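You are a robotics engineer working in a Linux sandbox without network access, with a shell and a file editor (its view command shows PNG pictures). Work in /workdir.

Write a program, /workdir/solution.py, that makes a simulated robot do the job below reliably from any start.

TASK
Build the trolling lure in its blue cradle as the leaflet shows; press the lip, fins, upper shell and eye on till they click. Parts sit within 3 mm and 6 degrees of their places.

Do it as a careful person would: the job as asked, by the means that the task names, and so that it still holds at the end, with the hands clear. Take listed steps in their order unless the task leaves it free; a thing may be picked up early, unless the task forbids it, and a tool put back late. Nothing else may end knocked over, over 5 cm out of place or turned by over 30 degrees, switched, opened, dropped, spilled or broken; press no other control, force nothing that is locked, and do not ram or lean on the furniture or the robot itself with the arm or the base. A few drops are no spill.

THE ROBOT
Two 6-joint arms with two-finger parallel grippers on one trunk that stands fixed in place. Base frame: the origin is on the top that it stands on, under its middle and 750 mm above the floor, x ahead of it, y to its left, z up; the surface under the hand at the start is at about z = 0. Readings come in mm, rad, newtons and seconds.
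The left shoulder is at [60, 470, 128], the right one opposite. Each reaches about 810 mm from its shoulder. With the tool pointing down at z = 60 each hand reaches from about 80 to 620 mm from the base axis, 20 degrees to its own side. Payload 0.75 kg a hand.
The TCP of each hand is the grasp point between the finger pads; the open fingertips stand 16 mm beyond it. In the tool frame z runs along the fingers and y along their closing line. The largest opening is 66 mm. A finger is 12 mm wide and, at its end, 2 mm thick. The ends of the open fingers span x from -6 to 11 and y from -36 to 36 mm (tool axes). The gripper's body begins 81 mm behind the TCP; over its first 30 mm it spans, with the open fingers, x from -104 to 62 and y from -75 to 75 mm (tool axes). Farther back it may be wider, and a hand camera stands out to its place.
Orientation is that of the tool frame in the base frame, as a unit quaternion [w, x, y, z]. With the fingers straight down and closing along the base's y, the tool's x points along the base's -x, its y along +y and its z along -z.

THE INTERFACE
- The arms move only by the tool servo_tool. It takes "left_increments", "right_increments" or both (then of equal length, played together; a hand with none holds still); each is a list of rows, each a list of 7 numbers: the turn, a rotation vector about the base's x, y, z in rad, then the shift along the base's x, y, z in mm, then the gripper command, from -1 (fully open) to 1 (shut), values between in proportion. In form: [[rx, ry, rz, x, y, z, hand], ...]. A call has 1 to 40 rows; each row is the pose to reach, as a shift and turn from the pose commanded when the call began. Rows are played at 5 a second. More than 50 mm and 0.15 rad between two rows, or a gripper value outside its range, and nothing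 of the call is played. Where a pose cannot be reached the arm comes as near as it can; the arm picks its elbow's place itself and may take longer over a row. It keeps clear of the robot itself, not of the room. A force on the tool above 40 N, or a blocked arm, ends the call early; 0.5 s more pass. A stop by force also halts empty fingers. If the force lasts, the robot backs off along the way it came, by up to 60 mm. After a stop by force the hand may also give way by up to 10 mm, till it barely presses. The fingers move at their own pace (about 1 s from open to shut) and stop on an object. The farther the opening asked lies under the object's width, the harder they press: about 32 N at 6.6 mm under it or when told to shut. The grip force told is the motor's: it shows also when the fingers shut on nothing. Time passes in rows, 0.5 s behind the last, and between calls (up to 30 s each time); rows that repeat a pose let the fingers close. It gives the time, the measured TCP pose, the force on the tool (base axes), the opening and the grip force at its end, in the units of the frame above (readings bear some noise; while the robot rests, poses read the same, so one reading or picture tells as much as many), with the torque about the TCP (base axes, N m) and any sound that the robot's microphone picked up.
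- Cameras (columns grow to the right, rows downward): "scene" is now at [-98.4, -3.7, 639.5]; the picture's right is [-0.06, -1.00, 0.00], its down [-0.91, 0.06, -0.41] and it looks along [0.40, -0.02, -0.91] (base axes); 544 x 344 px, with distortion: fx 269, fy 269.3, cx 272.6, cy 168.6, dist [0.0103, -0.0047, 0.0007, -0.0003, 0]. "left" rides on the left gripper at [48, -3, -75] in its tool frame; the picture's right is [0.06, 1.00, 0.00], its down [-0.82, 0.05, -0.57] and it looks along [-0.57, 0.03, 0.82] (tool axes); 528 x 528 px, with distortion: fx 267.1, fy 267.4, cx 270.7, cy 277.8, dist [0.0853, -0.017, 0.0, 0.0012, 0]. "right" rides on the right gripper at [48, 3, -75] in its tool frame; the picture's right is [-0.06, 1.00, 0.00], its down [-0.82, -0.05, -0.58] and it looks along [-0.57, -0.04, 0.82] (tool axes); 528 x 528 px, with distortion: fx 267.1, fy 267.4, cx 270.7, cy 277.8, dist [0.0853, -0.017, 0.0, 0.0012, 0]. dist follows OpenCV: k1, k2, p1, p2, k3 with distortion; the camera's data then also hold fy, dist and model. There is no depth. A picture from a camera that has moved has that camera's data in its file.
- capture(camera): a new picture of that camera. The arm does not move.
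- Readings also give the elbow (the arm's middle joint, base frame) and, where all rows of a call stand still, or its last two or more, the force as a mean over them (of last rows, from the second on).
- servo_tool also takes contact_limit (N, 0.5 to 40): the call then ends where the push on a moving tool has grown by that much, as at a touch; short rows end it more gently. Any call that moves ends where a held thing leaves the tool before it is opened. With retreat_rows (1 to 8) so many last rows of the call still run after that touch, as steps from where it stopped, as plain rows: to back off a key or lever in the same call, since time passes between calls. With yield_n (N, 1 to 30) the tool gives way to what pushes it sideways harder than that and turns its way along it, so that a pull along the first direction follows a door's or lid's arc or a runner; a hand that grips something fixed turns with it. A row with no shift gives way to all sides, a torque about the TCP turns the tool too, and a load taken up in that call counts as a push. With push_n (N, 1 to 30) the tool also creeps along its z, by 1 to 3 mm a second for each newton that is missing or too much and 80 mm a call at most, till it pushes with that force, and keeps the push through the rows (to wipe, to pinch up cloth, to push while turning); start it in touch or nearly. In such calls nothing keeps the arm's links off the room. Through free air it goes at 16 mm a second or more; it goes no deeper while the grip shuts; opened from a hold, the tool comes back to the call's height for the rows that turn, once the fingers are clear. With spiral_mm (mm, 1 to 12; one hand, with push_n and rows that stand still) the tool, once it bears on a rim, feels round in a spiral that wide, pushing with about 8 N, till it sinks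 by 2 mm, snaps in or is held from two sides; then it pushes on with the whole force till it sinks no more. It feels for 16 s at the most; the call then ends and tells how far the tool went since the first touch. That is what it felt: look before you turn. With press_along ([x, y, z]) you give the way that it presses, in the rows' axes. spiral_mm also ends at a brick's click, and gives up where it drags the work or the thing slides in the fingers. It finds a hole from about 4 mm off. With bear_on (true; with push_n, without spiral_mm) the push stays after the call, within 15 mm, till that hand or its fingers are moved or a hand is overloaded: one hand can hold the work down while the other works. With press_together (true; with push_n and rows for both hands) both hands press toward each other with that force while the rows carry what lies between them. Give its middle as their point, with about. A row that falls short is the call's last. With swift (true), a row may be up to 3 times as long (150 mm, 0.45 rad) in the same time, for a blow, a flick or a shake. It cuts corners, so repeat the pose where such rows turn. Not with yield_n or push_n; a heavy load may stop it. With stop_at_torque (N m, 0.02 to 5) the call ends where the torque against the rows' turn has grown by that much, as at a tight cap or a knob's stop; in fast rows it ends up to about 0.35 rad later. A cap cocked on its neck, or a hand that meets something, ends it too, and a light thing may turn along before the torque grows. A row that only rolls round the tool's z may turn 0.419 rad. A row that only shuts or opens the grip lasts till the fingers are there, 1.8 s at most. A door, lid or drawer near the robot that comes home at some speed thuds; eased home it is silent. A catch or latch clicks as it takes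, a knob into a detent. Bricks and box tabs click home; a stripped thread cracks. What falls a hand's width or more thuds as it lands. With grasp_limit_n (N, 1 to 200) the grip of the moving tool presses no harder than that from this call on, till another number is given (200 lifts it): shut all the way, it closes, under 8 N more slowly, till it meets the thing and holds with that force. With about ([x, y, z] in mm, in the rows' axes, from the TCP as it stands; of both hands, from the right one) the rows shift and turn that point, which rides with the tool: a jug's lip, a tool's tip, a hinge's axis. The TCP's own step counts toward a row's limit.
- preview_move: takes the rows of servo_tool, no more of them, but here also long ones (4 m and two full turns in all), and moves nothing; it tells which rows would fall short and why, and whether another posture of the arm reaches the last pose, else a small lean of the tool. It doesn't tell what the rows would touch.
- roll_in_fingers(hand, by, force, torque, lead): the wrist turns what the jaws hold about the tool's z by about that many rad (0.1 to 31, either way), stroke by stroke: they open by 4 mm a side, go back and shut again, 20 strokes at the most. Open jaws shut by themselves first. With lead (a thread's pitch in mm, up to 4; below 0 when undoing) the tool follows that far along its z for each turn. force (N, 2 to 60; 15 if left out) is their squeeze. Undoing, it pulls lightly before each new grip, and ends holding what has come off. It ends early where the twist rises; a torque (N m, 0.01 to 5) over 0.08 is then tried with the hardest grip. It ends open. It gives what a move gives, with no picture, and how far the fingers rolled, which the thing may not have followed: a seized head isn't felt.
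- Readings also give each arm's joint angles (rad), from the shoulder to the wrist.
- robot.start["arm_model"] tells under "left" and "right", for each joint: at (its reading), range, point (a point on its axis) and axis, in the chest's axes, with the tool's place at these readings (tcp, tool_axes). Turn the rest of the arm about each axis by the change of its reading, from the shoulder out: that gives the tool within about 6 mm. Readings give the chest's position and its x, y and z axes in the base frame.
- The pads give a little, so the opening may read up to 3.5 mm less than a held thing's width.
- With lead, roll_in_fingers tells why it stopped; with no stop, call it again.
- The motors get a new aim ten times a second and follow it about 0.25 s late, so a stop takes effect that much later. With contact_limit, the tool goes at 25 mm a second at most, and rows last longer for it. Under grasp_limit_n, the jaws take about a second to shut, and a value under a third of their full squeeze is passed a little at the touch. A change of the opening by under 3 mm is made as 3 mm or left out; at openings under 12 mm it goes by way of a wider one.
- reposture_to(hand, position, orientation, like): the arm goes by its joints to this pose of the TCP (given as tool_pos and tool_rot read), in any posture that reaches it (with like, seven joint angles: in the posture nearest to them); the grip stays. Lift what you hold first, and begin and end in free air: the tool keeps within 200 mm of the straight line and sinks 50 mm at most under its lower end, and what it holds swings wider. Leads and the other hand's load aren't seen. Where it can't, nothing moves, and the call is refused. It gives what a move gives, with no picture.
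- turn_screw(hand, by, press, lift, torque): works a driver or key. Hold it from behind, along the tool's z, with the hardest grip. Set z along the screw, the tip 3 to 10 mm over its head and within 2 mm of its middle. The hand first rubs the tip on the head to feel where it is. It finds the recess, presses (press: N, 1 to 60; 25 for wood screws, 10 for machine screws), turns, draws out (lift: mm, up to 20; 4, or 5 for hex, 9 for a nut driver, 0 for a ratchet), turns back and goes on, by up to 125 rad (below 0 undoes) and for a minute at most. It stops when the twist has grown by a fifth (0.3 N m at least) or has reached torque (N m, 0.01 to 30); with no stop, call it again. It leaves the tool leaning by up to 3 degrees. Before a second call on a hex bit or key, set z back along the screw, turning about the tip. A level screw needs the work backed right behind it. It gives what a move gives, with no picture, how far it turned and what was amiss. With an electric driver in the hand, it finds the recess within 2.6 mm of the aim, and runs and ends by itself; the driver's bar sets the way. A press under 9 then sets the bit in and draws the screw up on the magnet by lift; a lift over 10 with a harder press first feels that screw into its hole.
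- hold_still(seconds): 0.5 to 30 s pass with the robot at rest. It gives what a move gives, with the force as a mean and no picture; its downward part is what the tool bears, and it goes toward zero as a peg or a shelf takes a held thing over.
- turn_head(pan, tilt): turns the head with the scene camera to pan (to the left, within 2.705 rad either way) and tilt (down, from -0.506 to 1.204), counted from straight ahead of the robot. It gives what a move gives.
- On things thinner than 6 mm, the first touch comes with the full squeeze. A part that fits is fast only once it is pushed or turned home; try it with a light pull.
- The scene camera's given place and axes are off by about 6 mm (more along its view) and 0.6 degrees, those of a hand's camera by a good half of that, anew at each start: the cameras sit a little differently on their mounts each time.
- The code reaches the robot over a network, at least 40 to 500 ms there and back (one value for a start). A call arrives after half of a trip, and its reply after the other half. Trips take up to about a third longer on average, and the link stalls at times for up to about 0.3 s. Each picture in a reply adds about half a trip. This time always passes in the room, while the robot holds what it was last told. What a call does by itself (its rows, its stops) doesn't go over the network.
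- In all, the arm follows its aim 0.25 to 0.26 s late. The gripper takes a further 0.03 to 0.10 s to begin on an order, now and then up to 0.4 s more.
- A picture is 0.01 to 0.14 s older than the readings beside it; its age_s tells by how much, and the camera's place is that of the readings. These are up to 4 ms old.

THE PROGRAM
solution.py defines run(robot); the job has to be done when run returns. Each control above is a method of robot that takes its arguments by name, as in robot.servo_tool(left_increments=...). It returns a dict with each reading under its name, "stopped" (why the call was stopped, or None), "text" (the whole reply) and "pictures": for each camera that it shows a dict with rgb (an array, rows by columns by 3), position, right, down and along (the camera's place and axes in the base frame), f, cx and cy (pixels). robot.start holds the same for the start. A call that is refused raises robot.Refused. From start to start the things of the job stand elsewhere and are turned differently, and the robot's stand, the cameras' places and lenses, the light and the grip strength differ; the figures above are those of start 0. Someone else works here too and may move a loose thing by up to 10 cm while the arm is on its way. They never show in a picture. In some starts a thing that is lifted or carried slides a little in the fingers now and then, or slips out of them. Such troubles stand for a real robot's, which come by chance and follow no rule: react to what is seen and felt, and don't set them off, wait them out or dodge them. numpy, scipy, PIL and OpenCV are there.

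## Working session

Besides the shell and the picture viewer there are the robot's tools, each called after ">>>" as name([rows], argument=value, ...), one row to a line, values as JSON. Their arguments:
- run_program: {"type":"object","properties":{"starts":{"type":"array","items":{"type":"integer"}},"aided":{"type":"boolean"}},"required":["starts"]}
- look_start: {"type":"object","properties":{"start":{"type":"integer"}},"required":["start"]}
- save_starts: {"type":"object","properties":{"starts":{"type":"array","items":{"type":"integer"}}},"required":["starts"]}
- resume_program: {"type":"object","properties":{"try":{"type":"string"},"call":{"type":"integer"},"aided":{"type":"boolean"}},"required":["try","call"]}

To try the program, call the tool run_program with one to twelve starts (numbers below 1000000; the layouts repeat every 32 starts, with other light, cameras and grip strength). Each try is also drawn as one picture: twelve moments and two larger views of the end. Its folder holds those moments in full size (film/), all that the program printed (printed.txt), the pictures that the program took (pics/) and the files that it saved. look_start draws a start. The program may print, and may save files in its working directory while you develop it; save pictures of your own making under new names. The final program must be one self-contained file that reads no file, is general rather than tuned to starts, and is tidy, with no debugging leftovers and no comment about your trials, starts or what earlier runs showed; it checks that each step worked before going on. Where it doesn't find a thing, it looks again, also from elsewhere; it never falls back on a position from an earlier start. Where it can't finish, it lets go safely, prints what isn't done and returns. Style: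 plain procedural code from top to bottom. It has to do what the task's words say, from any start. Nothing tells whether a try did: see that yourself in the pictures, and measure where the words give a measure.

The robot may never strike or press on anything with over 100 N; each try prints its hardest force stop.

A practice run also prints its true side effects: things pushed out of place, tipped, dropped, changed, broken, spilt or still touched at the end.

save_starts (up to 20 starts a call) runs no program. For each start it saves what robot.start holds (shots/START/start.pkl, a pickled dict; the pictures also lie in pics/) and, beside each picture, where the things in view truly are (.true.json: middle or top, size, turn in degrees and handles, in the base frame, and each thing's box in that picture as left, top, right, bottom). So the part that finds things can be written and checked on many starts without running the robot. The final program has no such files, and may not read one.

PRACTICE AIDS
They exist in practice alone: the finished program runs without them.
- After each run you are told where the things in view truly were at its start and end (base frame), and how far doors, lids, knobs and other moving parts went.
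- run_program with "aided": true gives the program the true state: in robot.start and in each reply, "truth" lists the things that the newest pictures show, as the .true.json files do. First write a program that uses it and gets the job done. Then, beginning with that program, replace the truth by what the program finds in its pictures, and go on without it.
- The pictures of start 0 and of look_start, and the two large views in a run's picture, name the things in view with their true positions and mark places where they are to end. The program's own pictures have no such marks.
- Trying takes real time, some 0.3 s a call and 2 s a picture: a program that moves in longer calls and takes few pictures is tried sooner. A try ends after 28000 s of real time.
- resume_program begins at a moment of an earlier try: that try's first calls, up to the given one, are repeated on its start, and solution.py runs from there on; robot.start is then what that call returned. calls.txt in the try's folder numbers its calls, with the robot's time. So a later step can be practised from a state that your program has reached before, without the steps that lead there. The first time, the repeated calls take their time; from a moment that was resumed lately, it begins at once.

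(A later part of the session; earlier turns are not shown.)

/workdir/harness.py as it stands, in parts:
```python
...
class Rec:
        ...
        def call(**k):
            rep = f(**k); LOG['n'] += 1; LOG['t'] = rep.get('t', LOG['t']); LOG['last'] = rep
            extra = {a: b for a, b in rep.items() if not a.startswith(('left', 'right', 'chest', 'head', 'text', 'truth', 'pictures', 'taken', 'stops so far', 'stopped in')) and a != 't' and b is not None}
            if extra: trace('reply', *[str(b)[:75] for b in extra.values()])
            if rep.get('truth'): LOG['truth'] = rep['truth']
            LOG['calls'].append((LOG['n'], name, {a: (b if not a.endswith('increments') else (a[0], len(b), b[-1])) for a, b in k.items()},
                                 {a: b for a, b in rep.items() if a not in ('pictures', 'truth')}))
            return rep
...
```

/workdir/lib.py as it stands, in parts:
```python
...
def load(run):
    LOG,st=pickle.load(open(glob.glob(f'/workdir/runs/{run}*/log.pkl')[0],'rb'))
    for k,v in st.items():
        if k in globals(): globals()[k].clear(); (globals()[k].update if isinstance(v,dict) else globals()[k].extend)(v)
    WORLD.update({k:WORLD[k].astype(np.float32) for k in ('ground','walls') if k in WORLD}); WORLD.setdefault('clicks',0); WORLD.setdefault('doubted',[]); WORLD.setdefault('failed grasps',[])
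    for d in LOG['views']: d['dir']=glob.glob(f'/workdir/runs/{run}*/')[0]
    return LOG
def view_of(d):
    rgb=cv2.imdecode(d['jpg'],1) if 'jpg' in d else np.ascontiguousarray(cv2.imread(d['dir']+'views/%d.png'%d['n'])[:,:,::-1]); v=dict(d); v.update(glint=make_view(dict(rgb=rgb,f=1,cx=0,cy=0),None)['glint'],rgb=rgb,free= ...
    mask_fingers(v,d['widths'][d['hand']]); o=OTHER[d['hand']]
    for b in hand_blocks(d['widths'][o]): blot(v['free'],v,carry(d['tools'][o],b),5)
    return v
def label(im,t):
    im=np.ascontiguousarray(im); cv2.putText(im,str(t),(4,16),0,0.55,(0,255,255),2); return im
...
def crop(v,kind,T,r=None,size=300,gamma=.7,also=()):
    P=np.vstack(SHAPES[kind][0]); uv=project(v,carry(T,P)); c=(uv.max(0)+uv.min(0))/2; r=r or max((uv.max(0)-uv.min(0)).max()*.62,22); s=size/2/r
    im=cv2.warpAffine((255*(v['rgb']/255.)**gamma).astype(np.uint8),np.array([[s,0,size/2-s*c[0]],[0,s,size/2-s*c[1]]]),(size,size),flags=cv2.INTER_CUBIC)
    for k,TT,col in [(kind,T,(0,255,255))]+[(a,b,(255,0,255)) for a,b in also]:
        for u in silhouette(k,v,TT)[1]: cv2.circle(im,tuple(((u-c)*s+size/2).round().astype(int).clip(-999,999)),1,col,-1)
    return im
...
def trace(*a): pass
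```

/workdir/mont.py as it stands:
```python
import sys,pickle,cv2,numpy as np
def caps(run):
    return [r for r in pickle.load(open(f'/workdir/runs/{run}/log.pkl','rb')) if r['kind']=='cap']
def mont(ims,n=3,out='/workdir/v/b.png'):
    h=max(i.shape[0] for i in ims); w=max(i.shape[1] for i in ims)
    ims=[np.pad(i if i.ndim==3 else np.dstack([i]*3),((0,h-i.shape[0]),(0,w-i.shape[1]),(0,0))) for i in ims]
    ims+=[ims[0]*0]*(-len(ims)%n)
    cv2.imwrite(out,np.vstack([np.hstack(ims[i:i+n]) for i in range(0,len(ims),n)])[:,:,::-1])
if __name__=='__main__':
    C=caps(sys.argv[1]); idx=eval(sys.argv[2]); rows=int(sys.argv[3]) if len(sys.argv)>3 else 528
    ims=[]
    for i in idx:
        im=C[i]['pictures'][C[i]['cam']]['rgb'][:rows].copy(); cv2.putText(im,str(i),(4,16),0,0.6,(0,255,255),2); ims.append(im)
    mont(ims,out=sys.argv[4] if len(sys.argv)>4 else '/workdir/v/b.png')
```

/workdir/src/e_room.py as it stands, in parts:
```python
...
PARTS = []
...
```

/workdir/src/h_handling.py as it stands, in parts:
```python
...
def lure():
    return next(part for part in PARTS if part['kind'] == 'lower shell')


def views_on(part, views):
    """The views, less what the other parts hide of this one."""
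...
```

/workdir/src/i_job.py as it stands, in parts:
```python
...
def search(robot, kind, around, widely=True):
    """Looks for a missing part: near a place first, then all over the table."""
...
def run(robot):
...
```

```bash
cd /workdir; cat > sm.py <<'E'
import sys,glob,re
# sm.py run [kinds regex] [only-odd]: one line per step
pat=sys.argv[2] if len(sys.argv)>2 else '.'
odd=len(sys.argv)>3
for f in sorted(glob.glob('/workdir/runs/%s*/trace.txt'%sys.argv[1])):
    s=open(f).read(); name=f.split('/')[-2].split('start')[1]
    for blk in re.split(r'(?m)^(?=\d+ =====)',s)[1:]:
        L=[l.split(' ',2) for l in blk.strip().split('\n')]
        if not re.search(pat,L[0][2]): continue
        o=[name,L[0][0],L[0][2]+':']; cnt={}
        for i,l in enumerate(L[1:],1):
            w=l[1]; a=l[2] if len(l)>2 else ''; nx=L[i+1][1] if i+1<len(L) else ''; cnt[w]=cnt.get(w,0)+1
            num=re.findall(r'-?\d+\.?\d*(?:e-?\d+)?|inf',a)
            if w=='plan': o.append(a[0].upper()+('r' if 'True' in a else '')+num[-1][:3])
            elif w=='lifted': o.append('w'+num[0][:-1]+'@'+l[0])
            elif w=='miss': o.append('m') if o[-1][0]!='m' else o.append(o.pop()+'m')
            elif w=='low': o.append('h%.1f'%float(num[2]))
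            elif w=='felt': o.append('f%.1f'%float(num[2]))
            elif w=='reply': o.append('<'+a.replace('the force on the tool passed i','F').replace('the held thing left the tool','LEFT').replace(' ','')[:14]+'>')
            elif w=='press' and nx!='press': o.append('p'+num[0])
            elif w=='seat': o.append('seat[%s %s %s|%d]%s/%s'%(*num[:3],max(abs(float(x)) for x in num[3:6]),num[6][1:],num[7][:3]))
            elif w=='search': o.append('S') if o[-1][0]!='S' else o.append(o.pop()+'S')
            elif w=='confirm': 
                if float(num[-1])<.33: o.append('c'+num[-1][1:])
            elif w=='poke': o.append('POKE%.1f'%float(num[2]))
            elif w=='TRUE': o.append('T'+re.sub(r'array|[()\[\] ]|\.0|\.(?=[,\]])','',a.split(') (')[0]))
            elif w not in('low','held','lure','watch','at','MARK','press','rock','shut','rested'): o.append('{'+w+' '+a[:40]+'}')
        if odd and cnt.get('plan')==1 and cnt.get('low')==1 and cnt.get('seat')==1 and not any(k in cnt for k in('felt','poke','search','reseat')) and cnt.get('miss',0)<4: continue
        print(' '.join(o))
E
python3 sm.py 023 . odd | cut -c1-330
```

```text
32 68 lower shell 0: L1.0 w51.8@80 mmmm h2.0 T-72,2,34,-90,0
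32 126 lead 0: L0.1 w11.5@140 mmmm h10.4 <stoppedinrow3(> f3.0 seat[0.2 0.3 -0.2|2].67/1.0 T-82,41,44,-150,0
32 173 lead 1: L0.3 w11.3@185 mmmm h1.9 seat[0.5 0.5 -0.1|1].66/1.0 T-82,18,44,149,0
32 311 ball 0: L0.1 w10.2@328 mmmmm h3.8 seat[0.5 -0.5 0.|0].74/1.0 T-61,63,44,-44,6
32 376 ball 1: R0.6 w10.2@395 mmmm h4.6 seat[-0.4 0.9 -0.5|0].57/1.0 T-61,35,44,97,5
32 510 swivel 1: R6.1 w16.8@525 S L18. w8.5@544 mmmm h2.9 seat[0.1 -0.3 0.1|1].71/0.9 T-95,65,44,-179,7
32 675 belly fin 0: Rr57. w0.0@711 S Rr55. w7.6@740 S Rr39. w7.6@775 S R20. c.31 S Rr41. c.29 S Linf S Linf S Linf S
32 826 back fin 0: R0.6 w7.6@840 mm h1.2 p24 seat[-0.3 -0.2 0.7|1].73/0.9 POKE0.8 p21 <snap> p24 seat[0. 0.1 -0.3|1].73/0.9 T-44,-25,44,-89,0
32 890 tail fin 0: R0.2 w0.0@903 S R0.7 w7.6@924 mm h1.1 p24 seat[-0.4 0.5 0.9|0].77/0.8 POKE1.6 p18 <snap> p21 seat[-0. 0.4 -0.2|1].79/0.7 T-72,-112,44,-90,0
32 1017 eye 0: R1.4 w12.2@1038 m h4.9 <[-0.7,0.7,-3.9> f1.1 p12 <snap> p15 seat[-0.6 0.2 1.|0].69/0.8 T-66,81,63,-145,0
33 68 lower shell 0: L0.8 w51.8@78 mm h2.5 T-72,2,34,-90,0
33 112 lead 0: L0.1 w11.5@128 mmmmm h2.2 seat[-0. 0.4 0.5|2].61/1.0 T-82,42,44,-12,0
33 270 brass 1: S L0.1 w9.5@331 mmm h2.8 seat[-0.5 0.7 -0.4|2].49/0.7 T-79,-27,44,60,0
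33 483 swivel 0: L1.4 w16.8@503 S L1.3 w8.4@524 mm h2.6 seat[0.5 -0.3 0.1|1].55/1.0 T-70,103,44,90,9
33 622 lip 0: L2.9 w2.0@640 mmm h7.2 <stoppedinrow3(> f0.9 p15 <snap> p18 seat[-0.3 0.4 -0.1|0].68/1.0 T-97,104,44,-90,0
33 778 tail fin 0: R0.2 w0.0@792 S R0.8 w0.0@822 S R0.9 w0.0@843 SSSSSSSSSSSS R3.1 w7.6@980 mmm h1.5 p18 <snap> p21 seat[0.1 0.3 0.4|1].69/0.5 T-72,-112,44,-90,0
34 68 lower shell 0: L0.9 w51.8@78 mm h2.0 T-72,2,34,-90,0
34 170 brass 0: L0.1 w9.4@187 mmmm h1.8 seat[-0.1 0.3 -0.4|1].48/0.7 T-81,-5,44,-180,0
34 228 brass 1: L0.4 c.00 S L0.2 w9.4@252 mm h1.7 seat[-0.1 0.4 -0.4|3].48/0.7 T-79,-28,44,-175,0
34 277 ball 0: L0.1 w10.2@292 mmmm h3.5 seat[0.8 -0.1 0.1|0].75/1.0 T-61,63,44,92,3
34 329 ball 1: L0.6 w10.2@350 mmmm h3.2 seat[0.5 -0.7 -0.2|0].55/1.0 T-60,37,44,-91,6
34 530 lip 0: R3.1 w1.8@550 mm h3.0 p24 seat[-0.1 0.2 0.4|2].65/1.0 POKE1.3 p30 seat[0.1 0.7 0.9|3].54/1.0 POKE1.2 p30 seat[-0.3 0.4 2.2|4].61/1.0 {unclicked } T-97,104,43,-91,7
34 711 tail fin 0: R0.3 w0.0@722 S R0.4 c.20 S R0.4 c.15 SSSSSSSSSSSS R0.5 c.07 SSSSSSSSSSSS
34 996 upper shell 0: R0.3 w52.5@1012 mmm h6.2 p24 {reseat } seat[0. 0.1 0.1|1].66/0.6 POKE-0.3 p24 <snap,snap> p27 seat[-0. 0.1 0.|1].64/0.6 T-72,1,54,-90,0
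35 68 lower shell 0: L1.0 w51.7@88 mm h1.7 T-72,3,34,-90,0
35 115 lead 0: L0.1 w11.4@136 mmmmm h9.4 <stoppedinrow3(> f3.6 seat[-0.1 1.7 -1.3|1].41/1.0 T-82,45,49,27,50
35 428 swivel 0: L1.3 w16.9@442 S L2.1 w8.6@467 mmm h3.0 seat[0.4 0.1 0.2|1].53/0.9 T-69,104,44,90,0
35 499 swivel 1: L8.4 w8.6@524 mmmm h1.7 seat[-0.2 0.3 0.2|2].57/0.9 T-95,66,44,180,3
35 558 swivel 2: L19. w8.6@579 mmmm h1.2 seat[0. 0.3 -0.2|1].59/0.9 T-89,-49,44,179,0
35 624 lip 0: R3.6 c.00 S R3.5 w1.8@650 mm h-0.7 p24 seat[0.7 -1. -0.1|3].41/1.0 POKE5.9 p30 seat[1.5 0.1 2.5|6].15/0.9 POKE6.1 p30 seat[0.2 0.1 1.5|2].11/1.0 {unclicked } T-94,99,46,-88,15
35 775 back fin 0: R0.8 w0.0@791 S R1.1 w8.1@811 mm h0.8 p21 <snap> p24 seat[0.2 0.3 -0.5|3].62/0.6 T-44,-25,44,-89,0
35 884 upper shell 0: R0.4 w52.5@901 mmmmm h11.8 <[-1.5,-1.4,0.0> f11.5 mmmmm h11.6 <[-5.2,-3.3,0.4> f10.4 mmmmm h11.3 <stoppedinrow3(> f3.9 p21 <snap,snap> p24 seat[0.1 0.1 0.4|4].59/0.6 T-72,2,54,-90,0
35 1071 eye 0: R2.5 w12.5@1084 mm h5.3 <stoppedinrow3(> f0.9 p12 <snap> p15 seat[-1.2 0.8 -0.3|3].64/0.8 T-67,82,62,-2,0
36 68 lower shell 0: L0.8 w51.8@81 mm h2.0 T-72,2,34,-90,0
36 111 lead 0: L0.1 c.00 SSS L0.1 w11.5@146 mmmmm h2.8 seat[0.2 1.2 0.5|3].58/0.9 T-82,42,44,-1,0
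36 500 swivel 2: L8.8 w8.6@517 mmmmm h2.7 seat[-0.1 0.3 -0.3|1].71/0.9 T-89,-50,44,179,0
36 563 lip 0: R3.1 w1.9@575 mmmmm h6.2 <[1.7,-1.5,0.1]> f6.2 mm h6.3 <[0.2,1.0,0.0]> f5.9 mm h6.4 <[2.2,-1.6,-0.4> f6.5 mmm h6.3 <[-0.6,1.1,-0.3> f6.1 S L1.3 w1.9@722 mmmmm h1.4 p12 <snap> p15 seat[-0.2 0.3 0.2|0].38/0.9 T-96,105,44,-90,0
36 936 eye 0: R1.4 w12.5@951 mm h5.1 <stoppedinrow3(> f0.6 p21 <snap> p24 seat[-0.9 0.5 -0.|2].74/0.9 T-67,82,62,14,0
37 68 lower shell 0: L0.8 w51.9@88 mm h1.2 T-72,2,34,-90,0
37 114 lead 0: L0.0 w11.4@131 mmmmm h2.6 seat[-0.3 0.1 -0.|1].63/1.0 T-82,42,44,-98,0
37 181 lead 1: L0.0 w11.4@194 mmmmm h1.4 seat[-0.1 0.7 -0.3|1].66/1.0 T-82,19,44,62,0
37 387 ball 2: L8.7 Linf S L8.5 Linf S L8.5 Linf S L8.5 w10.2@439 mmm h3.7 seat[-0.7 0.6 0.4|0].54/1.0 T-61,11,44,-87,19
37 600 lip 0: L2.3 w1.8@616 mmmm h1.6 p24 {reseat } {reseat } seat[0. 0. 0.|0].00/0.0 POKE1.2 p24 <snap> p27 seat[-0.2 0.2 0.5|0].65/0.7 T-97,104,44,-89,0
37 727 belly fin 0: R0.8 w7.5@742 mmmm h1.1 p24 seat[0.1 -0.2 0.8|2].70/0.9 POKE1.3 p21 <snap> p24 seat[-0. 0.5 -0.2|4].70/0.8 T-91,-80,44,-90,0
37 810 back fin 0: R1.3 w8.1@823 mm h1.2 p24 seat[0.1 -0.6 0.3|0].54/0.8 POKE1.1 p21 <snap> p24 seat[1.6 -0.4 -1.4|0].59/0.8 T-44,-26,44,-90,0
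37 865 tail fin 0: R0.4 w0.0@880 S R0.7 c.26 S R0.5 c.31 SSSSSSSSSSSS R0.4 w7.5@1031 mm h4.0 <stoppedinrow3(> f1.0 p21 <snap> p24 seat[0. 0.6 0.|1].69/0.5 T-72,-111,44,-91,0
37 1058 upper shell 0: R0.7 w52.5@1074 mmmm h5.4 p24 seat[0. 0. 0.1|2].59/0.6 POKE0.7 p21 <snap> p24 seat[0.1 0.1 -0.|1].61/0.6 T-72,2,54,-90,0
37 1143 eye 0: L1.1 w12.3@1161 mmmm h5.3 <stoppedinrow3(> f2.4 p24 seat[-1.3 -0.4 -0.4|0].42/0.7 POKE1.5 p12 <snap> p15 seat[-1. 0.5 0.9|2].64/0.8 T-67,82,62,-125,0
38 68 lower shell 0: L1.0 w51.8@86 mm h1.9 T-72,2,34,-90,0
38 526 lip 0: R1.9 w2.0@546 mm h7.4 <stoppedinrow3(> f0.2 p15 <snap> p18 seat[-0.1 0.1 -0.1|0].77/1.0 T-97,104,44,-90,0
38 675 tail fin 0: R0.6 w7.9@689 mmmm h1.9 p21 <snap> p24 seat[-0. 0.2 0.6|1].75/0.6 T-72,-112,44,-90,0
38 777 eye 0: R1.2 w12.5@793 mm h-0.3 p24 seat[-0.6 0.2 1.3|2].68/0.8 POKE-0.1 p15 <snap> p18 seat[-0.7 0.6 0.|3].68/0.8 T-67,81,63,107,0
39 68 lower shell 0: L0.9 w51.8@81 mmmmm h1.9 T-72,2,34,-90,0
39 264 brass 1: Lr16. w9.4@281 S L0.1 w9.6@310 mm h1.8 seat[0.4 -0.1 0.|1].53/0.7 T-79,-27,44,-161,180
39 411 ball 2: L0.5 w10.2@425 mmmm h4.0 seat[-0.4 -0.8 -0.2|1].64/1.0 T-60,12,44,86,20
39 580 lip 0: Linf SSSSS Linf S Linf S Linf S Linf S Linf S Linf S Linf S
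39 625 belly fin 0: R1.3 w8.0@641 mm h4.7 <[-5.1,-2.4,0.3> f4.8 mm h1.3 p18 <snap> p21 seat[0.3 -0. -0.5|1].73/0.8 T-91,-80,44,-91,0
39 838 eye 0: R4.6 w12.4@856 mmmm h2.6 p21 <snap> p24 seat[-1. 0.8 0.6|1].61/0.8 T-67,81,62,-17,0
40 68 lower shell 0: L2.6 w51.8@91 mm h1.6 T-72,3,36,-90,1
40 154 lead 1: L0.8 c.03 S L0.8 c.24 w11.2@177 mm h2.3 seat[-0.2 -0. -0.2|1].70/1.0 T-82,17,44,59,0
40 402 swivel 0: R1.3 w16.8@418 S R1.4 w16.8@436 S R1.4 w8.5@454 mm h2.3 seat[0.4 0. 0.1|5].63/1.0 T-70,104,44,90,17
40 476 swivel 1: R3.2 w16.8@494 S R5.9 w17.0@517 S R6.1 w8.5@543 mmm h2.1 seat[0.3 1.1 0.3|2].74/0.9 T-94,66,44,-179,0
40 576 swivel 2: R18. w17.0@589 S R5.6 w16.8@609 S R21. w8.5@630 mm h0.8 seat[-0.1 0.3 -0.2|1].63/0.9 T-89,-50,44,-180,0
40 871 eye 0: R0.2 w12.2@888 mm h6.4 <stoppedinrow3(> f3.2 mm h3.5 <[-0.9,0.6,0.0]> f3.8 mm h3.9 <[0.0,-0.9,-0.1> f3.8 mmm h3.8 <[0.3,0.2,0.0]> f3.7 S R0.1 w12.5@999 mm h4.1 <stoppedinrow3(> f0.0 p24 seat[-0.5 -0.5 1.6|3].62/0.8 POKE0.8 p15 <snap> p18 seat[-0.8 -1.1 -2.5|5].76/0.8 T-66,83,62,-30,0
41 68 lower shell 0: L0.8 w51.9@79 mmmmm h1.0 T-72,2,34,-90,0
41 180 lead 1: L0.1 w11.4@198 mmmmm h2.6 seat[-0.1 -0.1 -0.1|2].59/1.0 T-82,18,44,1,0
41 239 brass 0: L0.2 w9.5@251 mmmm h1.5 seat[-0.4 0.6 -0.1|1].43/0.7 T-81,-5,44,-28,0
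41 281 brass 1: Lr21. <stoppedinrow2(> w0.0@304 S Lr18. w9.3@335 S L4.8 w9.3@362 mm h1.8 seat[-0.1 0.2 -0.4|1].59/0.6 T-78,-27,44,-89,180
41 382 ball 0: L0.2 w10.3@396 mmmmm <stoppedinrow4(> h13.6 <[2.5,4.2,0.2]> f13.6 mmmmm h6.3 <stoppedinrow3(> f-8.6 {reseat } <stoppedinrow5(> seat[-0.2 -0.2 -0.4|0].67/0.9 T-42,55,28,98,31
41 545 ball 1: L0.7 w10.3@562 mmmmm h18.2 <[-0.2,-1.0,0.3> f18.8 mmmmm h18.6 <[3.9,2.6,-1.2]> f17.3 mmmmm h14.9 <[-1.7,8.1,1.2]> f16.0 mmm h5.6 <[9.4,6.2,0.6]> f5.6 S L0.6 c.30 w10.3@819 mm h2.8 {reseat } seat[0.7 -0.5 0.4|0].61/1.0 T-60,36,44,146,13
41 875 ball 2: L1.2 c.20 S L0.5 c.26 w10.3@900 mm h3.8 seat[0.8 -0.2 -0.1|0].51/1.0 T-60,9,44,137,9
41 927 swivel 0: L1.3 L1.3 L7.1 Linf S L17. w8.6@965 mmm h2.9 seat[-0. -0.3 -0.5|2].64/1.0 T-69,103,44,90,0
41 998 swivel 1: Linf SS L2.7 w8.6@1015 mm h2.4 seat[-0.2 0.5 -0.3|1].79/0.9 T-94,66,44,-180,0
41 1036 swivel 2: Linf S Linf S L18. w8.6@1062 mm h2.2 seat[-0.2 -0.4 -0.2|2].63/0.9 T-88,-51,44,-180,20
41 1083 lip 0: L3.5 w1.7@1101 mmmm h2.6 p15 <snap> p18 seat[-0.4 1. 0.4|1].58/1.0 T-97,103,44,-89,0
41 1140 belly fin 0: R0.7 w7.6@1154 mmmmm h1.5 p21 <snap> p24 seat[0.1 -0. -0.7|3].49/0.8 T-89,-81,44,-89,0
41 1207 back fin 0: R1.1 w7.4@1220 mm h1.5 p24 seat[0. -0.3 0.3|1].63/0.9 POKE1.7 p18 <snap> p21 seat[0.3 -0. -1.4|1].56/0.9 T-43,-26,44,-90,0
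41 1260 tail fin 0: R1.0 w0.0@1272 S R0.9 w8.0@1292 mmm h3.0 p21 <snap> p24 seat[-0.1 0.3 -0.1|2].72/0.9 T-70,-113,44,-90,0
41 1328 upper shell 0: R0.6 w52.6@1346 mmmmm h2.6 p21 <snap> p24 seat[-0. -0. 0.|1].59/0.6 T-71,1,54,-89,0
41 1410 eye 0: R2.6 c.17 S R2.5 w12.3@1433 mm h1.0 p18 <snap> p21 seat[-0.5 -0.1 -0.2|2].52/0.8 T-67,80,62,-87,0
43 68 lower shell 0: L3.4 w51.8@86 mmmmm h2.7 T-72,2,34,-90,0
43 184 lead 1: Rr23. c.14 S Rr32. c.16 SSS Linf SSS Rr21. c.01 SSS Linf S Rr23. c.31 w0.0@277 S Linf SS R1.2 c.04 S
43 530 swivel 1: R3.0 w8.6@543 mmmm h2.5 seat[0.2 0.7 0.7|3].71/0.9 T-95,66,44,179,0
43 639 lip 0: R1.7 w1.7@657 mmmm h1.1 p15 <snap> p18 seat[-0.3 0.3 0.5|0].65/0.9 T-97,104,44,-90,0
43 710 belly fin 0: R1.1 w7.6@731 mm h3.7 <stoppedinrow3(> f1.3 p18 <snap> p21 seat[0.1 0.1 -0.3|1].73/0.9 T-91,-80,44,-90,0
43 842 upper shell 0: R0.1 w52.1@856 mm h5.2 p24 {reseat } seat[0. 0.1 0.1|0].72/0.6 POKE-0.6 p24 <snap> p27 seat[0.1 -0. 0.|0].74/0.6 T-72,2,54,-90,0
45 68 lower shell 0: L0.9 w51.8@81 mm h-0.1 T-72,2,34,-90,0
45 109 lead 0: L0.1 w11.3@128 mmmm h1.9 seat[0.3 0. 0.1|1].49/1.0 T-82,42,44,-179,0
45 463 swivel 2: L8.9 w16.7@481 S L19. w8.5@501 mmmmm h2.2 seat[0.1 0.3 -0.1|2].63/0.9 T-89,-50,44,180,0
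45 556 lip 0: Linf S Linf S Linf S Linf S Linf S Linf S Linf S Linf S
45 683 tail fin 0: R0.2 w0.0@700 SSS R0.1 w0.0@726 S R0.0 w7.7@746 mmmm h3.9 <[0.7,0.0,0.5]> f4.0 mm h3.0 p21 <snap> p24 seat[0.1 0.2 1.8|2].74/0.6 T-72,-111,44,-90,0
45 873 eye 0: R1.9 w12.4@894 mmmm h5.5 <stoppedinrow3(> f1.8 p18 <snap> p21 seat[-0.5 -0. 0.9|2].59/0.8 T-67,83,62,-150,0
```

```bash
cd /workdir; cat hv.py; grep -A7 "===== tail fin" runs/023_start{32,33,34,37,41,45}/trace.txt | grep -v "MARK\|=====" | cut -c15-200
```

```text
# hv.py size kind run:call ... crops of both cameras round the held part (or the part of the tag) at the last look pair before call
exec(open('lib.py').read())
size=int(sys.argv[1]); R=float(sys.argv[2]); ims=[]
for a in sys.argv[3:]:
    run,n=a.split(':'); L=load(run.replace('.','_start')); V=[d for d in L['views'] if d['n']<=int(n)][-2:]
    for d in V:
        v=view_of(d); after=[e for e in L['views'] if e['n']>V[-1]['n']]; PARTS[:]=d['parts']
        held=[p for p in PARTS if p['hand']]
        p=(held or [min([p for p in PARTS if p['kind']==d['tag'][0]],key=lambda p:np.linalg.norm(p['pose'][:3,3]-d['tools'][d['hand']][:3,3]))])[0]
        top=([q for q in PARTS if q['kind']=='upper shell' and q['seat']==0] or [lure()])[0]
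        r=R*267/np.linalg.norm(v['pose'][:3,3]-p['pose'][:3,3])
        ims.append(label(crop(views_on(p,[v])[0],p['kind'],p['pose'],r=r,size=size,also=[(top['kind'],top['pose'])]*(top is not p)),'%s:%d %s'%(run[-2:],d['n'],d['hand'][0])))
mont(ims,1560//size)
32/trace.txt-890 plan right tail fin@[-145.8 -224.8 12.3] s0.71 False 0.24
32/trace.txt-894 confirm tail fin@[-145.8 -224.8 12.3] s0.71 tail fin@[-145.9 -224.8 10.9] s0.78
32/trace.txt-894 rested [ 0.2 -0. 6.5] r[-5.3 7. 0. ] 0.65 0.78
32/trace.txt-902 at right [-0.2 0.4 -0.1] r[-0.2 -0.5 0.4] lean 7 0.11
32/trace.txt-903 shut 0.00
32/trace.txt-903 lifted 0.00

33/trace.txt-778 plan right tail fin@[-105.2 -254.8 24.6] s0.71 False 0.24
33/trace.txt-784 confirm tail fin@[-105.2 -254.8 24.6] s0.71 tail fin@[-105. -254.7 24. ] s0.69
33/trace.txt-784 rested [-0.3 -0.4 5.7] r[9.7 2.4 0.5] 0.59 0.69
33/trace.txt-791 at right [ 0.1 0.2 -0.2] r[-0.3 0.8 0.4] lean 4 0.12
33/trace.txt-792 shut 0.00
33/trace.txt-792 lifted 0.00

34/trace.txt-711 plan right tail fin@[-166.1 -228.7 9.4] s0.69 False 0.36
34/trace.txt-717 confirm tail fin@[-166.1 -228.7 9.4] s0.69 tail fin@[-167.1 -228.4 7.7] s0.68
34/trace.txt-717 rested [-0.2 -0.5 6.6] r[4.3 9.9 0.5] 0.63 0.68
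34/trace.txt-721 at right [ 0.1 0.1 -0.6] r[-0.2 0.2 0. ] lean 0 0.02
34/trace.txt-722 shut 0.00
34/trace.txt-722 lifted 0.00

37/trace.txt-865 plan right tail fin@[-153.2 -196.7 9.8] s0.73 False 0.42
37/trace.txt-871 confirm tail fin@[-153.2 -196.7 9.8] s0.73 tail fin@[-154.6 -197.1 7.9] s0.68
37/trace.txt-871 rested [-1.3 0.4 7. ] r[-0.4 18.7 -1.5] 0.58 0.68
37/trace.txt-879 at right [-0.3 0.1 0.4] r[ 0.7 0.6 -0.3] lean 0 0.05
37/trace.txt-880 shut 0.00
37/trace.txt-880 lifted 0.00

41/trace.txt-1260 plan right tail fin@[-122.1 -274.2 19.4] s0.79 False 1.02
41/trace.txt-1267 confirm tail fin@[-122.1 -274.2 19.4] s0.79 tail fin@[-124.8 -274.4 21. ] s0.33
41/trace.txt-1267 rested [-2. 0.2 12.5] r[-18.5 -24.2 -1.2] 0.05 0.34
41/trace.txt-1271 at right [ 0.1 0.1 -0.8] r[ 0.2 -0.1 -0.3] lean 30 0.70
41/trace.txt-1272 shut 0.00
41/trace.txt-1272 lifted 0.00

45/trace.txt-683 plan right tail fin@[-105.1 -254.9 24.2] s0.69 False 0.22
45/trace.txt-687 confirm tail fin@[-105.1 -254.9 24.2] s0.69 tail fin@[-105. -254.8 23.8] s0.80
45/trace.txt-687 rested [-0.1 -0.4 5.9] r[ 9.7 -0.5 0.1] 0.64 0.80
45/trace.txt-699 at right [-0.4 0.3 0.1] r[-0.4 1.3 -0.2] lean 9 0.12
45/trace.txt-700 shut 0.00
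45/trace.txt-700 lifted 0.00
```

```bash
cd /workdir; grep -A24 "===== tail fin" runs/023_start34/trace.txt | grep "plan\|confirm" | cut -c1-200; grep -A24 "===== tail fin" runs/023_start37/trace.txt | grep "plan\|confirm" | cut -c1-200; grep -A60 "===== lead 1" runs/023_start43/trace.txt | grep "plan\|confirm" | cut -c1-200; grep -h " rested" runs/023*/trace.txt | python3 -c "
import sys,re
for l in sys.stdin:
    n=[float(x) for x in re.findall(r'-?\d+\.?\d*',l)]
    if max(map(abs,n[1:4]))>1.5 or max(map(abs,n[4:7]))>7: print(l.strip()[4:].replace('rested',''),end=' ;')
"
```

```text
711 plan right tail fin@[-166.1 -228.7 9.4] s0.69 False 0.36
717 confirm tail fin@[-166.1 -228.7 9.4] s0.69 tail fin@[-167.1 -228.4 7.7] s0.68
729 plan right tail fin@[-166.7 -228.6 8.6] s0.66 False 0.43
733 confirm tail fin@[-166.7 -228.6 8.6] s0.66 tail fin@[-167.1 -228.8 11.1] s0.20
737 plan right tail fin@[-166.7 -228.7 9.4] s0.50 False 0.41
741 confirm tail fin@[-166.7 -228.7 9.4] s0.50 tail fin@[-167.1 -228.8 11.5] s0.15
865 plan right tail fin@[-153.2 -196.7 9.8] s0.73 False 0.42
871 confirm tail fin@[-153.2 -196.7 9.8] s0.73 tail fin@[-154.6 -197.1 7.9] s0.68
887 plan right tail fin@[-155. -195.9 8.6] s0.61 False 0.71
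893 confirm tail fin@[-155. -195.9 8.6] s0.61 tail fin@[-155.2 -196.2 10.5] s0.26
897 plan right tail fin@[-155. -195.9 9.4] s0.50 False 0.50
901 confirm tail fin@[-155. -195.9 9.4] s0.50 tail fin@[-155.4 -196.1 11.8] s0.31
184 plan right lead@[139.1 -88.6 16.6] s0.37 True 23.89
192 confirm lead@[139.1 -88.6 16.6] s0.37 lead@[138.9 -88.3 16.6] s0.14
197 plan right lead@[ 151.1 -150. 16.5] s0.40 True 32.01
204 confirm lead@[ 151.1 -150. 16.5] s0.40 lead@[ 151.4 -147.9 16.5] s0.16
219 plan left lead@[ 125.7 -122.1 16.5] s0.31 False inf
235 plan right lead@[154.6 -33.8 16.1] s0.34 True 21.14
241 confirm lead@[154.6 -33.8 16.1] s0.34 lead@[154.5 -33.8 16.1] s0.01
256 plan left lead@[ 124.9 -172.6 21. ] s0.32 False inf
262 plan right lead@[ 152. -113. 16.5] s0.34 True 23.49
269 confirm lead@[ 152. -113. 16.5] s0.34 lead@[ 150.7 -114.1 16.5] s0.31
285 plan left lead@[125.4 -96.1 16.6] s0.38 False inf
289 plan right lead@[ 38.7 -34.7 33. ] s0.32 False 1.21
293 confirm lead@[ 38.7 -34.7 33. ] s0.32 lead@[ 39.1 -34.8 33. ] s0.04
297 plan left brass@[ 0.4 326.6 9.9] s0.56 False 1.43
303 confirm brass@[ 0.4 326.6 9.9] s0.56 brass@[ 0.6 326.8 9.9] s0.55
337 plan left brass@[ 6.7 296.2 19.9] s0.58 False 1.96
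342 confirm brass@[ 6.7 296.2 19.9] s0.58 brass@[ 6.7 296.2 19.8] s0.48
 [-0. -0.1 0.1] r[-4.3 -7.3 0.3] 0.51 0.52 ; [ 0. -0.1 -0. ] r[ -2.3 -31.8 -0.6] 0.55 0.55 ; [-0.1 -0.2 8. ] r[-3.5 9.7 0.1] 0.68 0.72 ; [-0.1 0.6 4.2] r[4.7 0.3 1.6] 0.83 0.86 ; [ 0.2 -0. 6.5] r[-5.3 7. 0. ] 0.65 0.78 ; [ 0.3 -0.7 -2.2] r[-1.8 -0.5 0.2] 0.64 0.64 ; [-0.2 0.1 2.8] r[ 2.4 3.9 -0.2] 0.65 0.71 ; [-0.2 1.5 8.3] r[17.3 5.6 -0.8] 0.44 0.79 ; [-0.3 -0.4 5.7] r[9.7 2.4 0.5] 0.59 0.69 ; [-0. -0.5 3.5] r[8.9 0.2 0.1] 0.66 0.72 ; [-0.1 -0.5 4.6] r[9. 0.2 0. ] 0.62 0.70 ; [ 0. 0.1 -1.6] r[-3.1 0.2 0. ] 0.72 0.73 ; [ 0.3 0.3 -0. ] r[-7.8 4.8 -0.1] 0.50 0.53 ; [ 0. -0. -0.4] r[ 0.1 -8.8 -0.1] 0.63 0.65 ; [ 0.3 -0.5 12.1] r[-4.8 -2.8 0.9] 0.33 0.51 ; [-0.2 -0.5 6.6] r[4.3 9.9 0.5] 0.63 0.68 ; [ 0.1 -0.1 -0.7] r[ -0.1 -15.5 -0.2] 0.58 0.64 ; [0.1 0. 0.1] r[ -7.2 -14.9 1.1] 0.59 0.59 ; [ 0.5 -0.5 17.9] r[-4. -0.5 0.2] 0.58 0.74 ; [ 1.3 -0.7 0.4] r[-0.2 19.9 1.1] 0.39 0.74 ; [ 0.3 -0.9 -4.4] r[2.8 7.8 0.2] 0.39 0.38 ; [ 0.3 -1.4 3.8] r[-23.8 -6.6 -1.9] 0.32 0.80 ; [-1.3 0.5 7.8] r[ -6.4 -11.4 -0.3] 0.57 0.75 ; [-0.1 0.2 1.5] r[ -8.3 -10.5 0.7] 0.48 0.56 ; [-0.1 -0. -1.5] r[-2.8 -7.4 -0.2] 0.51 0.54 ; [ 0.6 1. 15.6] r[-3.1 0. 0.3] 0.57 0.72 ; [-1.1 -0.5 6.7] r[-2.8 11.3 0.5] 0.74 0.73 ; [ 1.1 -0.5 -1.4] r[ 2.9 20.9 0.4] 0.43 0.73 ; [-0. 0.6 0.5] r[-19.9 5.4 -0.4] 0.42 0.81 ; [-0. -0.2 0.4] r[-7.7 2.9 0.3] 0.49 0.51 ; [ 0.2 -0. -2.1] r[-3.8 -4.2 -0.6] 0.63 0.67 ; [-0.3 -1. 6.4] r[-11.9 1. -0.3] 0.34 0.65 ; [-1.3 0.4 7. ] r[-0.4 18.7 -1.5] 0.58 0.68 ;  [-0.8 -0.1 2.6] r[ 2. 14. -1.] 0.52 0.68 ; [ 0. 0.1 -2.9] r[-6. -3.8 -0.4] 0.54 0.57 ; [-0. -0.1 0. ] r[-7.8 5.1 -1.2] 0.56 0.59 ; [-0.2 0.1 0.5] r[ 1.8 -8. 0.8] 0.60 0.63 ; [-0.3 -0.1 3.4] r[-0.1 0.5 -0. ] 0.85 0.89 ; [0.8 0.1 3.3] r[ 8.2 -17.4 -3.3] 0.41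 0.74 ; [-0. -0. -2.4] r[-4.2 2. 0.1] 0.50 0.57 ; [-2. 0.5 5.9] r[11.4 35.6 -1. ] 0.17 0.36 ; [ 0.7 -0.2 0.4] r[-1.9 -7.5 0. ] 0.61 0.70 ; [0.1 0.2 0.2] r[-15.2 3.6 -0.6] 0.46 0.54 ; [-0.1 0.2 0.2] r[-10.1 -6.7 0.1] 0.54 0.62 ; [ 0.1 -0.1 -1.8] r[-3.3 -1. -0.2] 0.59 0.60 ; [ 0.1 -0. -2.2] r[-4. -5.9 -0.4] 0.53 0.58 ; [ 0.2 0.5 -0.2] r[-16.6 7.7 -0.7] 0.44 0.49 ; [ 0.3 0. -2.3] r[-4.6 0. -0.6] 0.61 0.62 ; [ 0.2 -0. -0.6] r[-0.6 -7.1 -0.3] 0.58 0.62 ; [ 0.2 0.3 -0.3] r[-14.2 0.4 -0.7] 0.43 0.53 ; [ 0.2 -0.2 4.8] r[-8.6 -6.4 0. ] 0.64 0.66 ; [ 0. -0.9 5. ] r[9.9 0.7 0.8] 0.41 0.65 ; [ 0.3 -0.2 6.7] r[ 6.8 -5.3 0.2] 0.37 0.37 ; [-0.3 -0.4 3.9] r[-6. 5.4 -0.1] 0.31 0.39 ; [-0.2 0.1 8.1] r[9.7 7.5 2.2] 0.31 0.34 ; [ 0.3 -0.1 4.4] r[5. 5.5 1. ] 0.39 0.46 ;  [ 0.1 -0. -1.1] r[-1.5 8.5 -1.2] 0.56 0.60 ;  [ 0. 0.9 -0.9] r[-10.7 9.7 2.3] 0.43 0.51 ;  [-0.1 0.6 3.2] r[ 4.1 1.7 -0.2] 0.65 0.80 ;  [-0.2 1.1 13.1] r[ 3.2 1.2 -3.4] 0.16 0.77 ;  [-0.2 -0.4 2.7] r[-1.2 -0.6 -0.2] 0.51 0.60 ;  [-2. 0.2 12.5] r[-18.5 -24.2 -1.2] 0.05 0.34 ;  [-1.6 1.1 7.9] r[-0.4 24.7 -2.5] 0.20 0.72 ; [ -0.3 -0.3 -10. ] r[-0.1 -3.4 -0.4] 0.24 0.31 ; [-0.1 0.4 0.1] r[-14.6 -13.2 -1.3] 0.47 0.53 ; [ 0.1 0.1 -3. ] r[-6.7 -2.9 -0.5] 0.50 0.53 ; [ 0.3 0.1 -3.1] r[-6.4 -1.4 -0.9] 0.55 0.57 ; [-0.3 -0.3 3.1] r[-4. 1.8 -0.1] 0.65 0.84 ; [-0.1 -0.1 -2.1] r[1.8 0.1 0.9] 0.69 0.70 ; [ 0.1 -0. 1.8] r[-1.8 1.9 0.1] 0.65 0.73 ; [-0.3 -0.6 4.9] r[-0.8 22.7 2.5] 0.27 0.74 ; [-0.1 -0.2 -2.4] r[ 0.2 -4.3 -0.6] 0.49 0.51 ; [ 0.4 -0.5 -2.5] r[-3.4 -4.5 -0.8] 0.70 0.70 ; [ 0.3 -0.2 -1.6] r[-2.6 3.2 -0.5] 0.65 0.67 ; [-0.1 0.1 -0.4] r[ 5. 12.6 -0.6] 0.47 0.56 ; [-0.1 -0.4 5.9] r[ 9.7 -0.5 0.1] 0.64 0.80 ; [ 0.1 -1.5 8.3] r[13.9 1.3 0. ] 0.59 0.71 ;
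```

```bash
cd /workdir; python3 hv.py 250 45 023.34:717 023.34:733 023.37:893 023.41:1267 023.32:711 023.32:790; grep -A44 "===== belly fin" runs/023_start32/trace.txt | grep "plan\|confirm\|rested\|shut" | cut -c1-150
```

```text
675 plan right belly fin@[-164.8 -78.8 3.7] s0.62 True 57.94
683 confirm belly fin@[-164.8 -78.8 3.7] s0.62 belly fin@[-164.6 -79.1 0.6] s0.86
683 rested [-0.1 0.6 4.2] r[4.7 0.3 1.6] 0.83 0.86
711 shut 0.00
718 plan right belly fin@[-164.6 -78.5 3.8] s0.72 True 55.02
726 confirm belly fin@[-164.6 -78.5 3.8] s0.72 belly fin@[-164.7 -78.8 3.5] s0.63
726 rested [-0.2 -0.2 1. ] r[4. 0.5 0.4] 0.63 0.62
739 shut 7.60
755 plan right belly fin@[ -6.9 -163.3 14.2] s0.78 True 39.91
759 confirm belly fin@[ -6.9 -163.3 14.2] s0.78 belly fin@[ -6.8 -163.2 14.2] s0.71
759 rested [-0.1 -0.1 0.1] r[-1. 1.1 0.7] 0.71 0.71
774 shut 7.60
790 plan right belly fin@[ -18.4 -184.5 27. ] s0.75 False 20.70
797 confirm belly fin@[ -18.4 -184.5 27. ] s0.75 belly fin@[ -17.6 -183.3 25.6] s0.31
802 plan right belly fin@[ -18.5 -184.7 26.9] s0.57 True 41.37
810 confirm belly fin@[ -18.5 -184.7 26.9] s0.57 belly fin@[ -17.8 -182.2 25.3] s0.29
814 plan left belly fin@[ -18.2 -178.8 19.2] s0.68 False inf
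818 plan left belly fin@[ -18. -178.8 19.3] s0.69 False inf
822 plan left belly fin@[ -18.1 -179.6 21.4] s0.73 False inf
826 plan right back fin@[ 21. -230.3 21.6] s0.71 False 0.66
830 confirm back fin@[ 21. -230.3 21.6] s0.71 back fin@[ 21. -230.4 21.6] s0.78
830 rested [-0. -0. 1.2] r[ 4.6 0.1 -0. ] 0.77 0.78
839 shut 7.60Traceback (most recent call last):
  File "/workdir/hv.py", line 9, in <module>
    p=(held or [min([p for p in PARTS if p['kind']==d['tag'][0]],key=lambda p:np.linalg.norm(p['pose'][:3,3]-d['tools'][d['hand']][:3,3]))])[0]
                ~~~^^^^^^^^^^^^^^^^^^^^^^^^^^^^^^^^^^^^^^^^^^^^^^^^^^^^^^^^^^^^^^^^^^^^^^^^^^^^^^^^^^^^^^^^^^^^^^^^^^^^^^^^^^^^^^^^^^^^^^^
ValueError: min() iterable argument is empty
```

View /workdir/v/b.png

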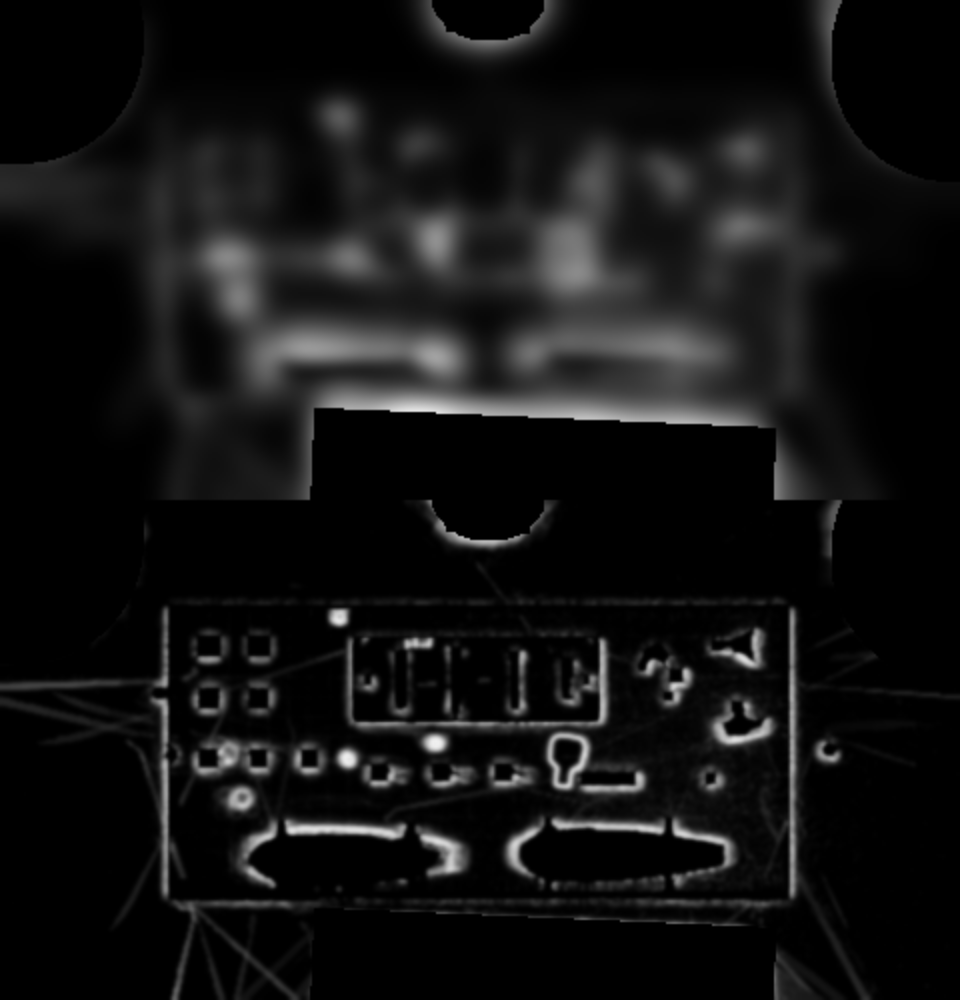

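```bash
cd /workdir; cat > hv.py <<'E'
# hv.py size mm run.start:call[:count] ... crops round the held part (or the part of the tag) at the last looks before call, with the pose fitted from them
exec(open('lib.py').read())
size=int(sys.argv[1]); R=float(sys.argv[2]); ims=[]
for a in sys.argv[3:]:
    run,n,*c=a.split(':'); L=load(run.replace('.','_start')); V=[d for d in L['views'] if d['n']<=int(n)][-int(c[0] if c else 2):]
    for d in V:
        v=view_of(d); PARTS[:]=d['parts']
        held=[p for p in PARTS if p['hand']]
        cand=[p for p in PARTS if p['kind']==d['tag'][0]] or [p for e in L['views'] if e['n']<=d['n'] for p in e['parts'] if p['kind']==d['tag'][0]][-1:]
        p=(held or [min(cand,key=lambda p:np.linalg.norm(p['pose'][:3,3]-d['tools'][d['hand']][:3,3]))])[0]
        top=([q for q in PARTS if q['kind']=='upper shell' and q['seat']==0] or [lure()])[0]
        r=R*267/np.linalg.norm(v['pose'][:3,3]-p['pose'][:3,3])
        ims.append(label(crop(views_on(p,[v])[0],p['kind'],p['pose'],r=r,size=size,also=[(top['kind'],top['pose'])]*(top is not p)),'%s:%d %s'%(run[-2:],d['n'],d['hand'][0])))
mont(ims,1560//size)
E
python3 hv.py 250 45 023.34:717 023.34:733 023.37:893 023.41:1267 023.32:683 023.32:797
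```

```text
(no output)
```

View /workdir/v/b.png

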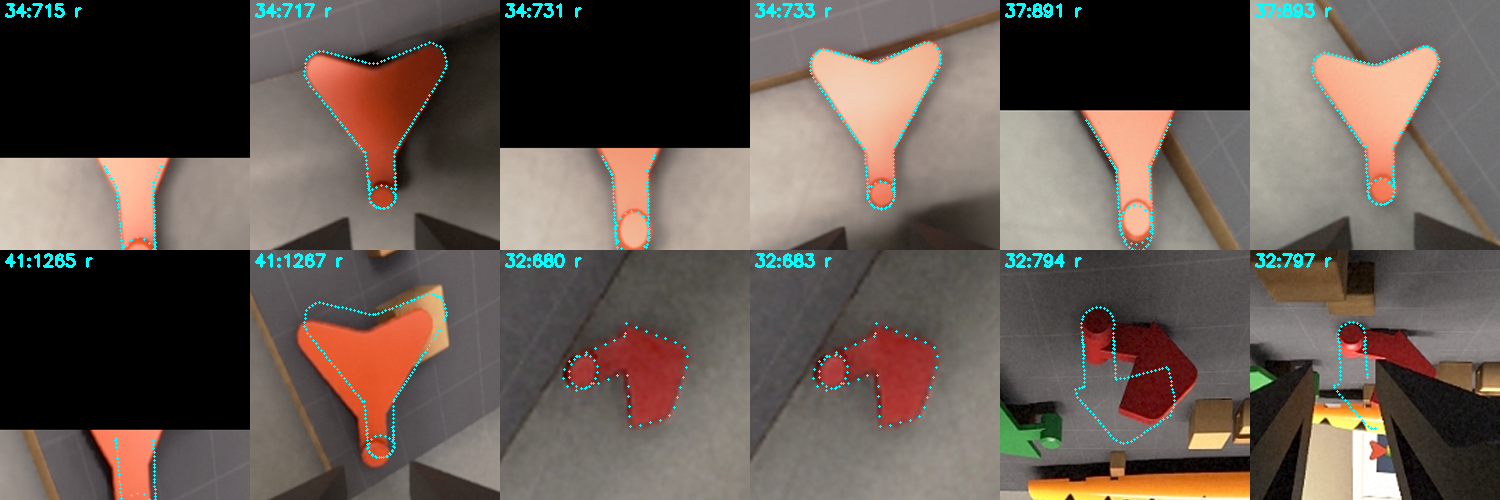

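```bash
cd /workdir; grep -A26 "===== ball 0" runs/023_start41/trace.txt | tail -20 | cut -c1-130; grep -A28 "===== lead 0" runs/023_start35/trace.txt | tail -21 | cut -c1-130; python3 - <<'E'
exec(open('lib.py').read())
for r,t in (('023_start41',('ball',0)),('023_start35',('lead',0))):
    L=load(r); print([d['n'] for d in L['views'] if d['tag']==t])
E
```

```text
399 watch right 0 314 [ 0.22 0.87 -0.44] 0.08
401 lure [-72. 2.3 44.1] r[ 0. -0.8 0. ] 0.82
401 held [-0.1 -0. -0.1] r[-0. 0.1 0.1] 0.35
401 miss [ 1.2 2.8 -13.8] r[-0. -0. -0.]
408 lure [-72. 2.3 44. ] r[ 0. -0.7 0. ] 0.81
408 held [ 6.2 0.2 -6.6] r[-0.2 -5.7 -0.1] 0.69
408 miss [-0.4 -6.2 -6.6] r[0. 0. 0.]
418 lure [-72.1 1.3 44.1] r[-0.1 -0.4 0. ] 0.81
418 held [ 3.1 0.1 -3.3] r[ -0. -11.3 0.2] 0.74
418 miss [-0.3 -4.9 -3.5] r[0. 0. 0.]
428 lure [-72. 0.9 44.1] r[-0.1 -0.5 -0. ] 0.80
428 held [ 1. 0.1 -1. ] r[-0. 0.2 0. ] 0.74
428 miss [-0.3 -5.2 -4.5] r[ 0. -0. 0.]
438 lure [-72. -0. 44.2] r[-0.1 -0.5 -0.1] 0.76
438 held [ 0.5 -0.4 -0.6] r[ 0. 0.1 -0. ] 0.73
438 miss [-0.4 -5.3 -4.9] r[-0. -0. 0.]
448 reply stopped in row 4 (left hand): the force on the tool passed its limit at 44
449 low [ 0.82 4.27 13.6 ] [ 0. -0.1 12.4]
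450 reply [2.5, 4.2, 0.2]
452 felt [ 3.2 8.33 13.57] [-3.5 -0.5 14.3]
139 watch right 0 266 [-0.08 0.88 -0.46] 0.10
141 lure [-72.1 2.5 44.2] r[ 0. 0.1 -0. ] 0.84
141 held [ 0.8 -0. 0. ] r[-0.5 -0.1 0.2] 0.69
141 miss [ 0.4 -1.8 -10.9] r[-0.4 0.2 0. ]
152 lure [-72.1 2.6 44.2] r[ 0. 0.2 -0. ] 0.83
152 held [ 0.5 -0.1 0.1] r[0.8 3.2 0.3] 0.65
152 miss [-0. -0.9 0.5] r[-2.9 -0.2 0. ]
160 lure [-72.1 2.5 44.2] r[ 0. 0.1 -0. ] 0.84
160 held [0.5 0. 0.3] r[1. 8.7 0.1] 0.76
160 miss [-0.1 -0.4 0.1] r[-8.7 -1. 0. ]
172 lure [-72.1 2.5 44.2] r[ 0. 0.1 -0. ] 0.82
172 held [ 0.3 0.2 -0.1] r[-0.8 1.4 -0.4] 0.57
172 miss [ 0.3 -1.6 1. ] r[-0.5 0.8 0. ]
176 lure [-72.1 2.5 44.2] r[ 0. 0.1 -0. ] 0.82
176 held [-0.5 -0.2 0. ] r[ 0.9 -1.3 0. ] 0.49
176 miss [0.3 0.4 0. ] r[ 1. 0.1 -0. ]
179 low [ 0.14 -1.08 9.4 ] [ 1.9 0.2 10. ]
180 reply stopped in row 3 (left hand): it sank and bears again, or is held from two [-0.8, 6.0, -5.5]
183 felt [-0.64 4.85 3.61] [ 1.3 -1.4 7.2]
189 lure [-72. 1.5 44.2] r[-0. 0.1 0. ] 0.84
189 seat [-0.1 1.7 -1.3] r[-1.3 -0.6 0.2] 0.41 1.00
[385, 387, 400, 401, 407, 408, 417, 418, 427, 428, 437, 438, 459, 460, 469, 470, 479, 480, 489, 490, 495, 496, 512, 513, 544, 545]
[119, 121, 140, 141, 151, 152, 159, 160, 171, 172, 175, 176, 188, 189]
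```

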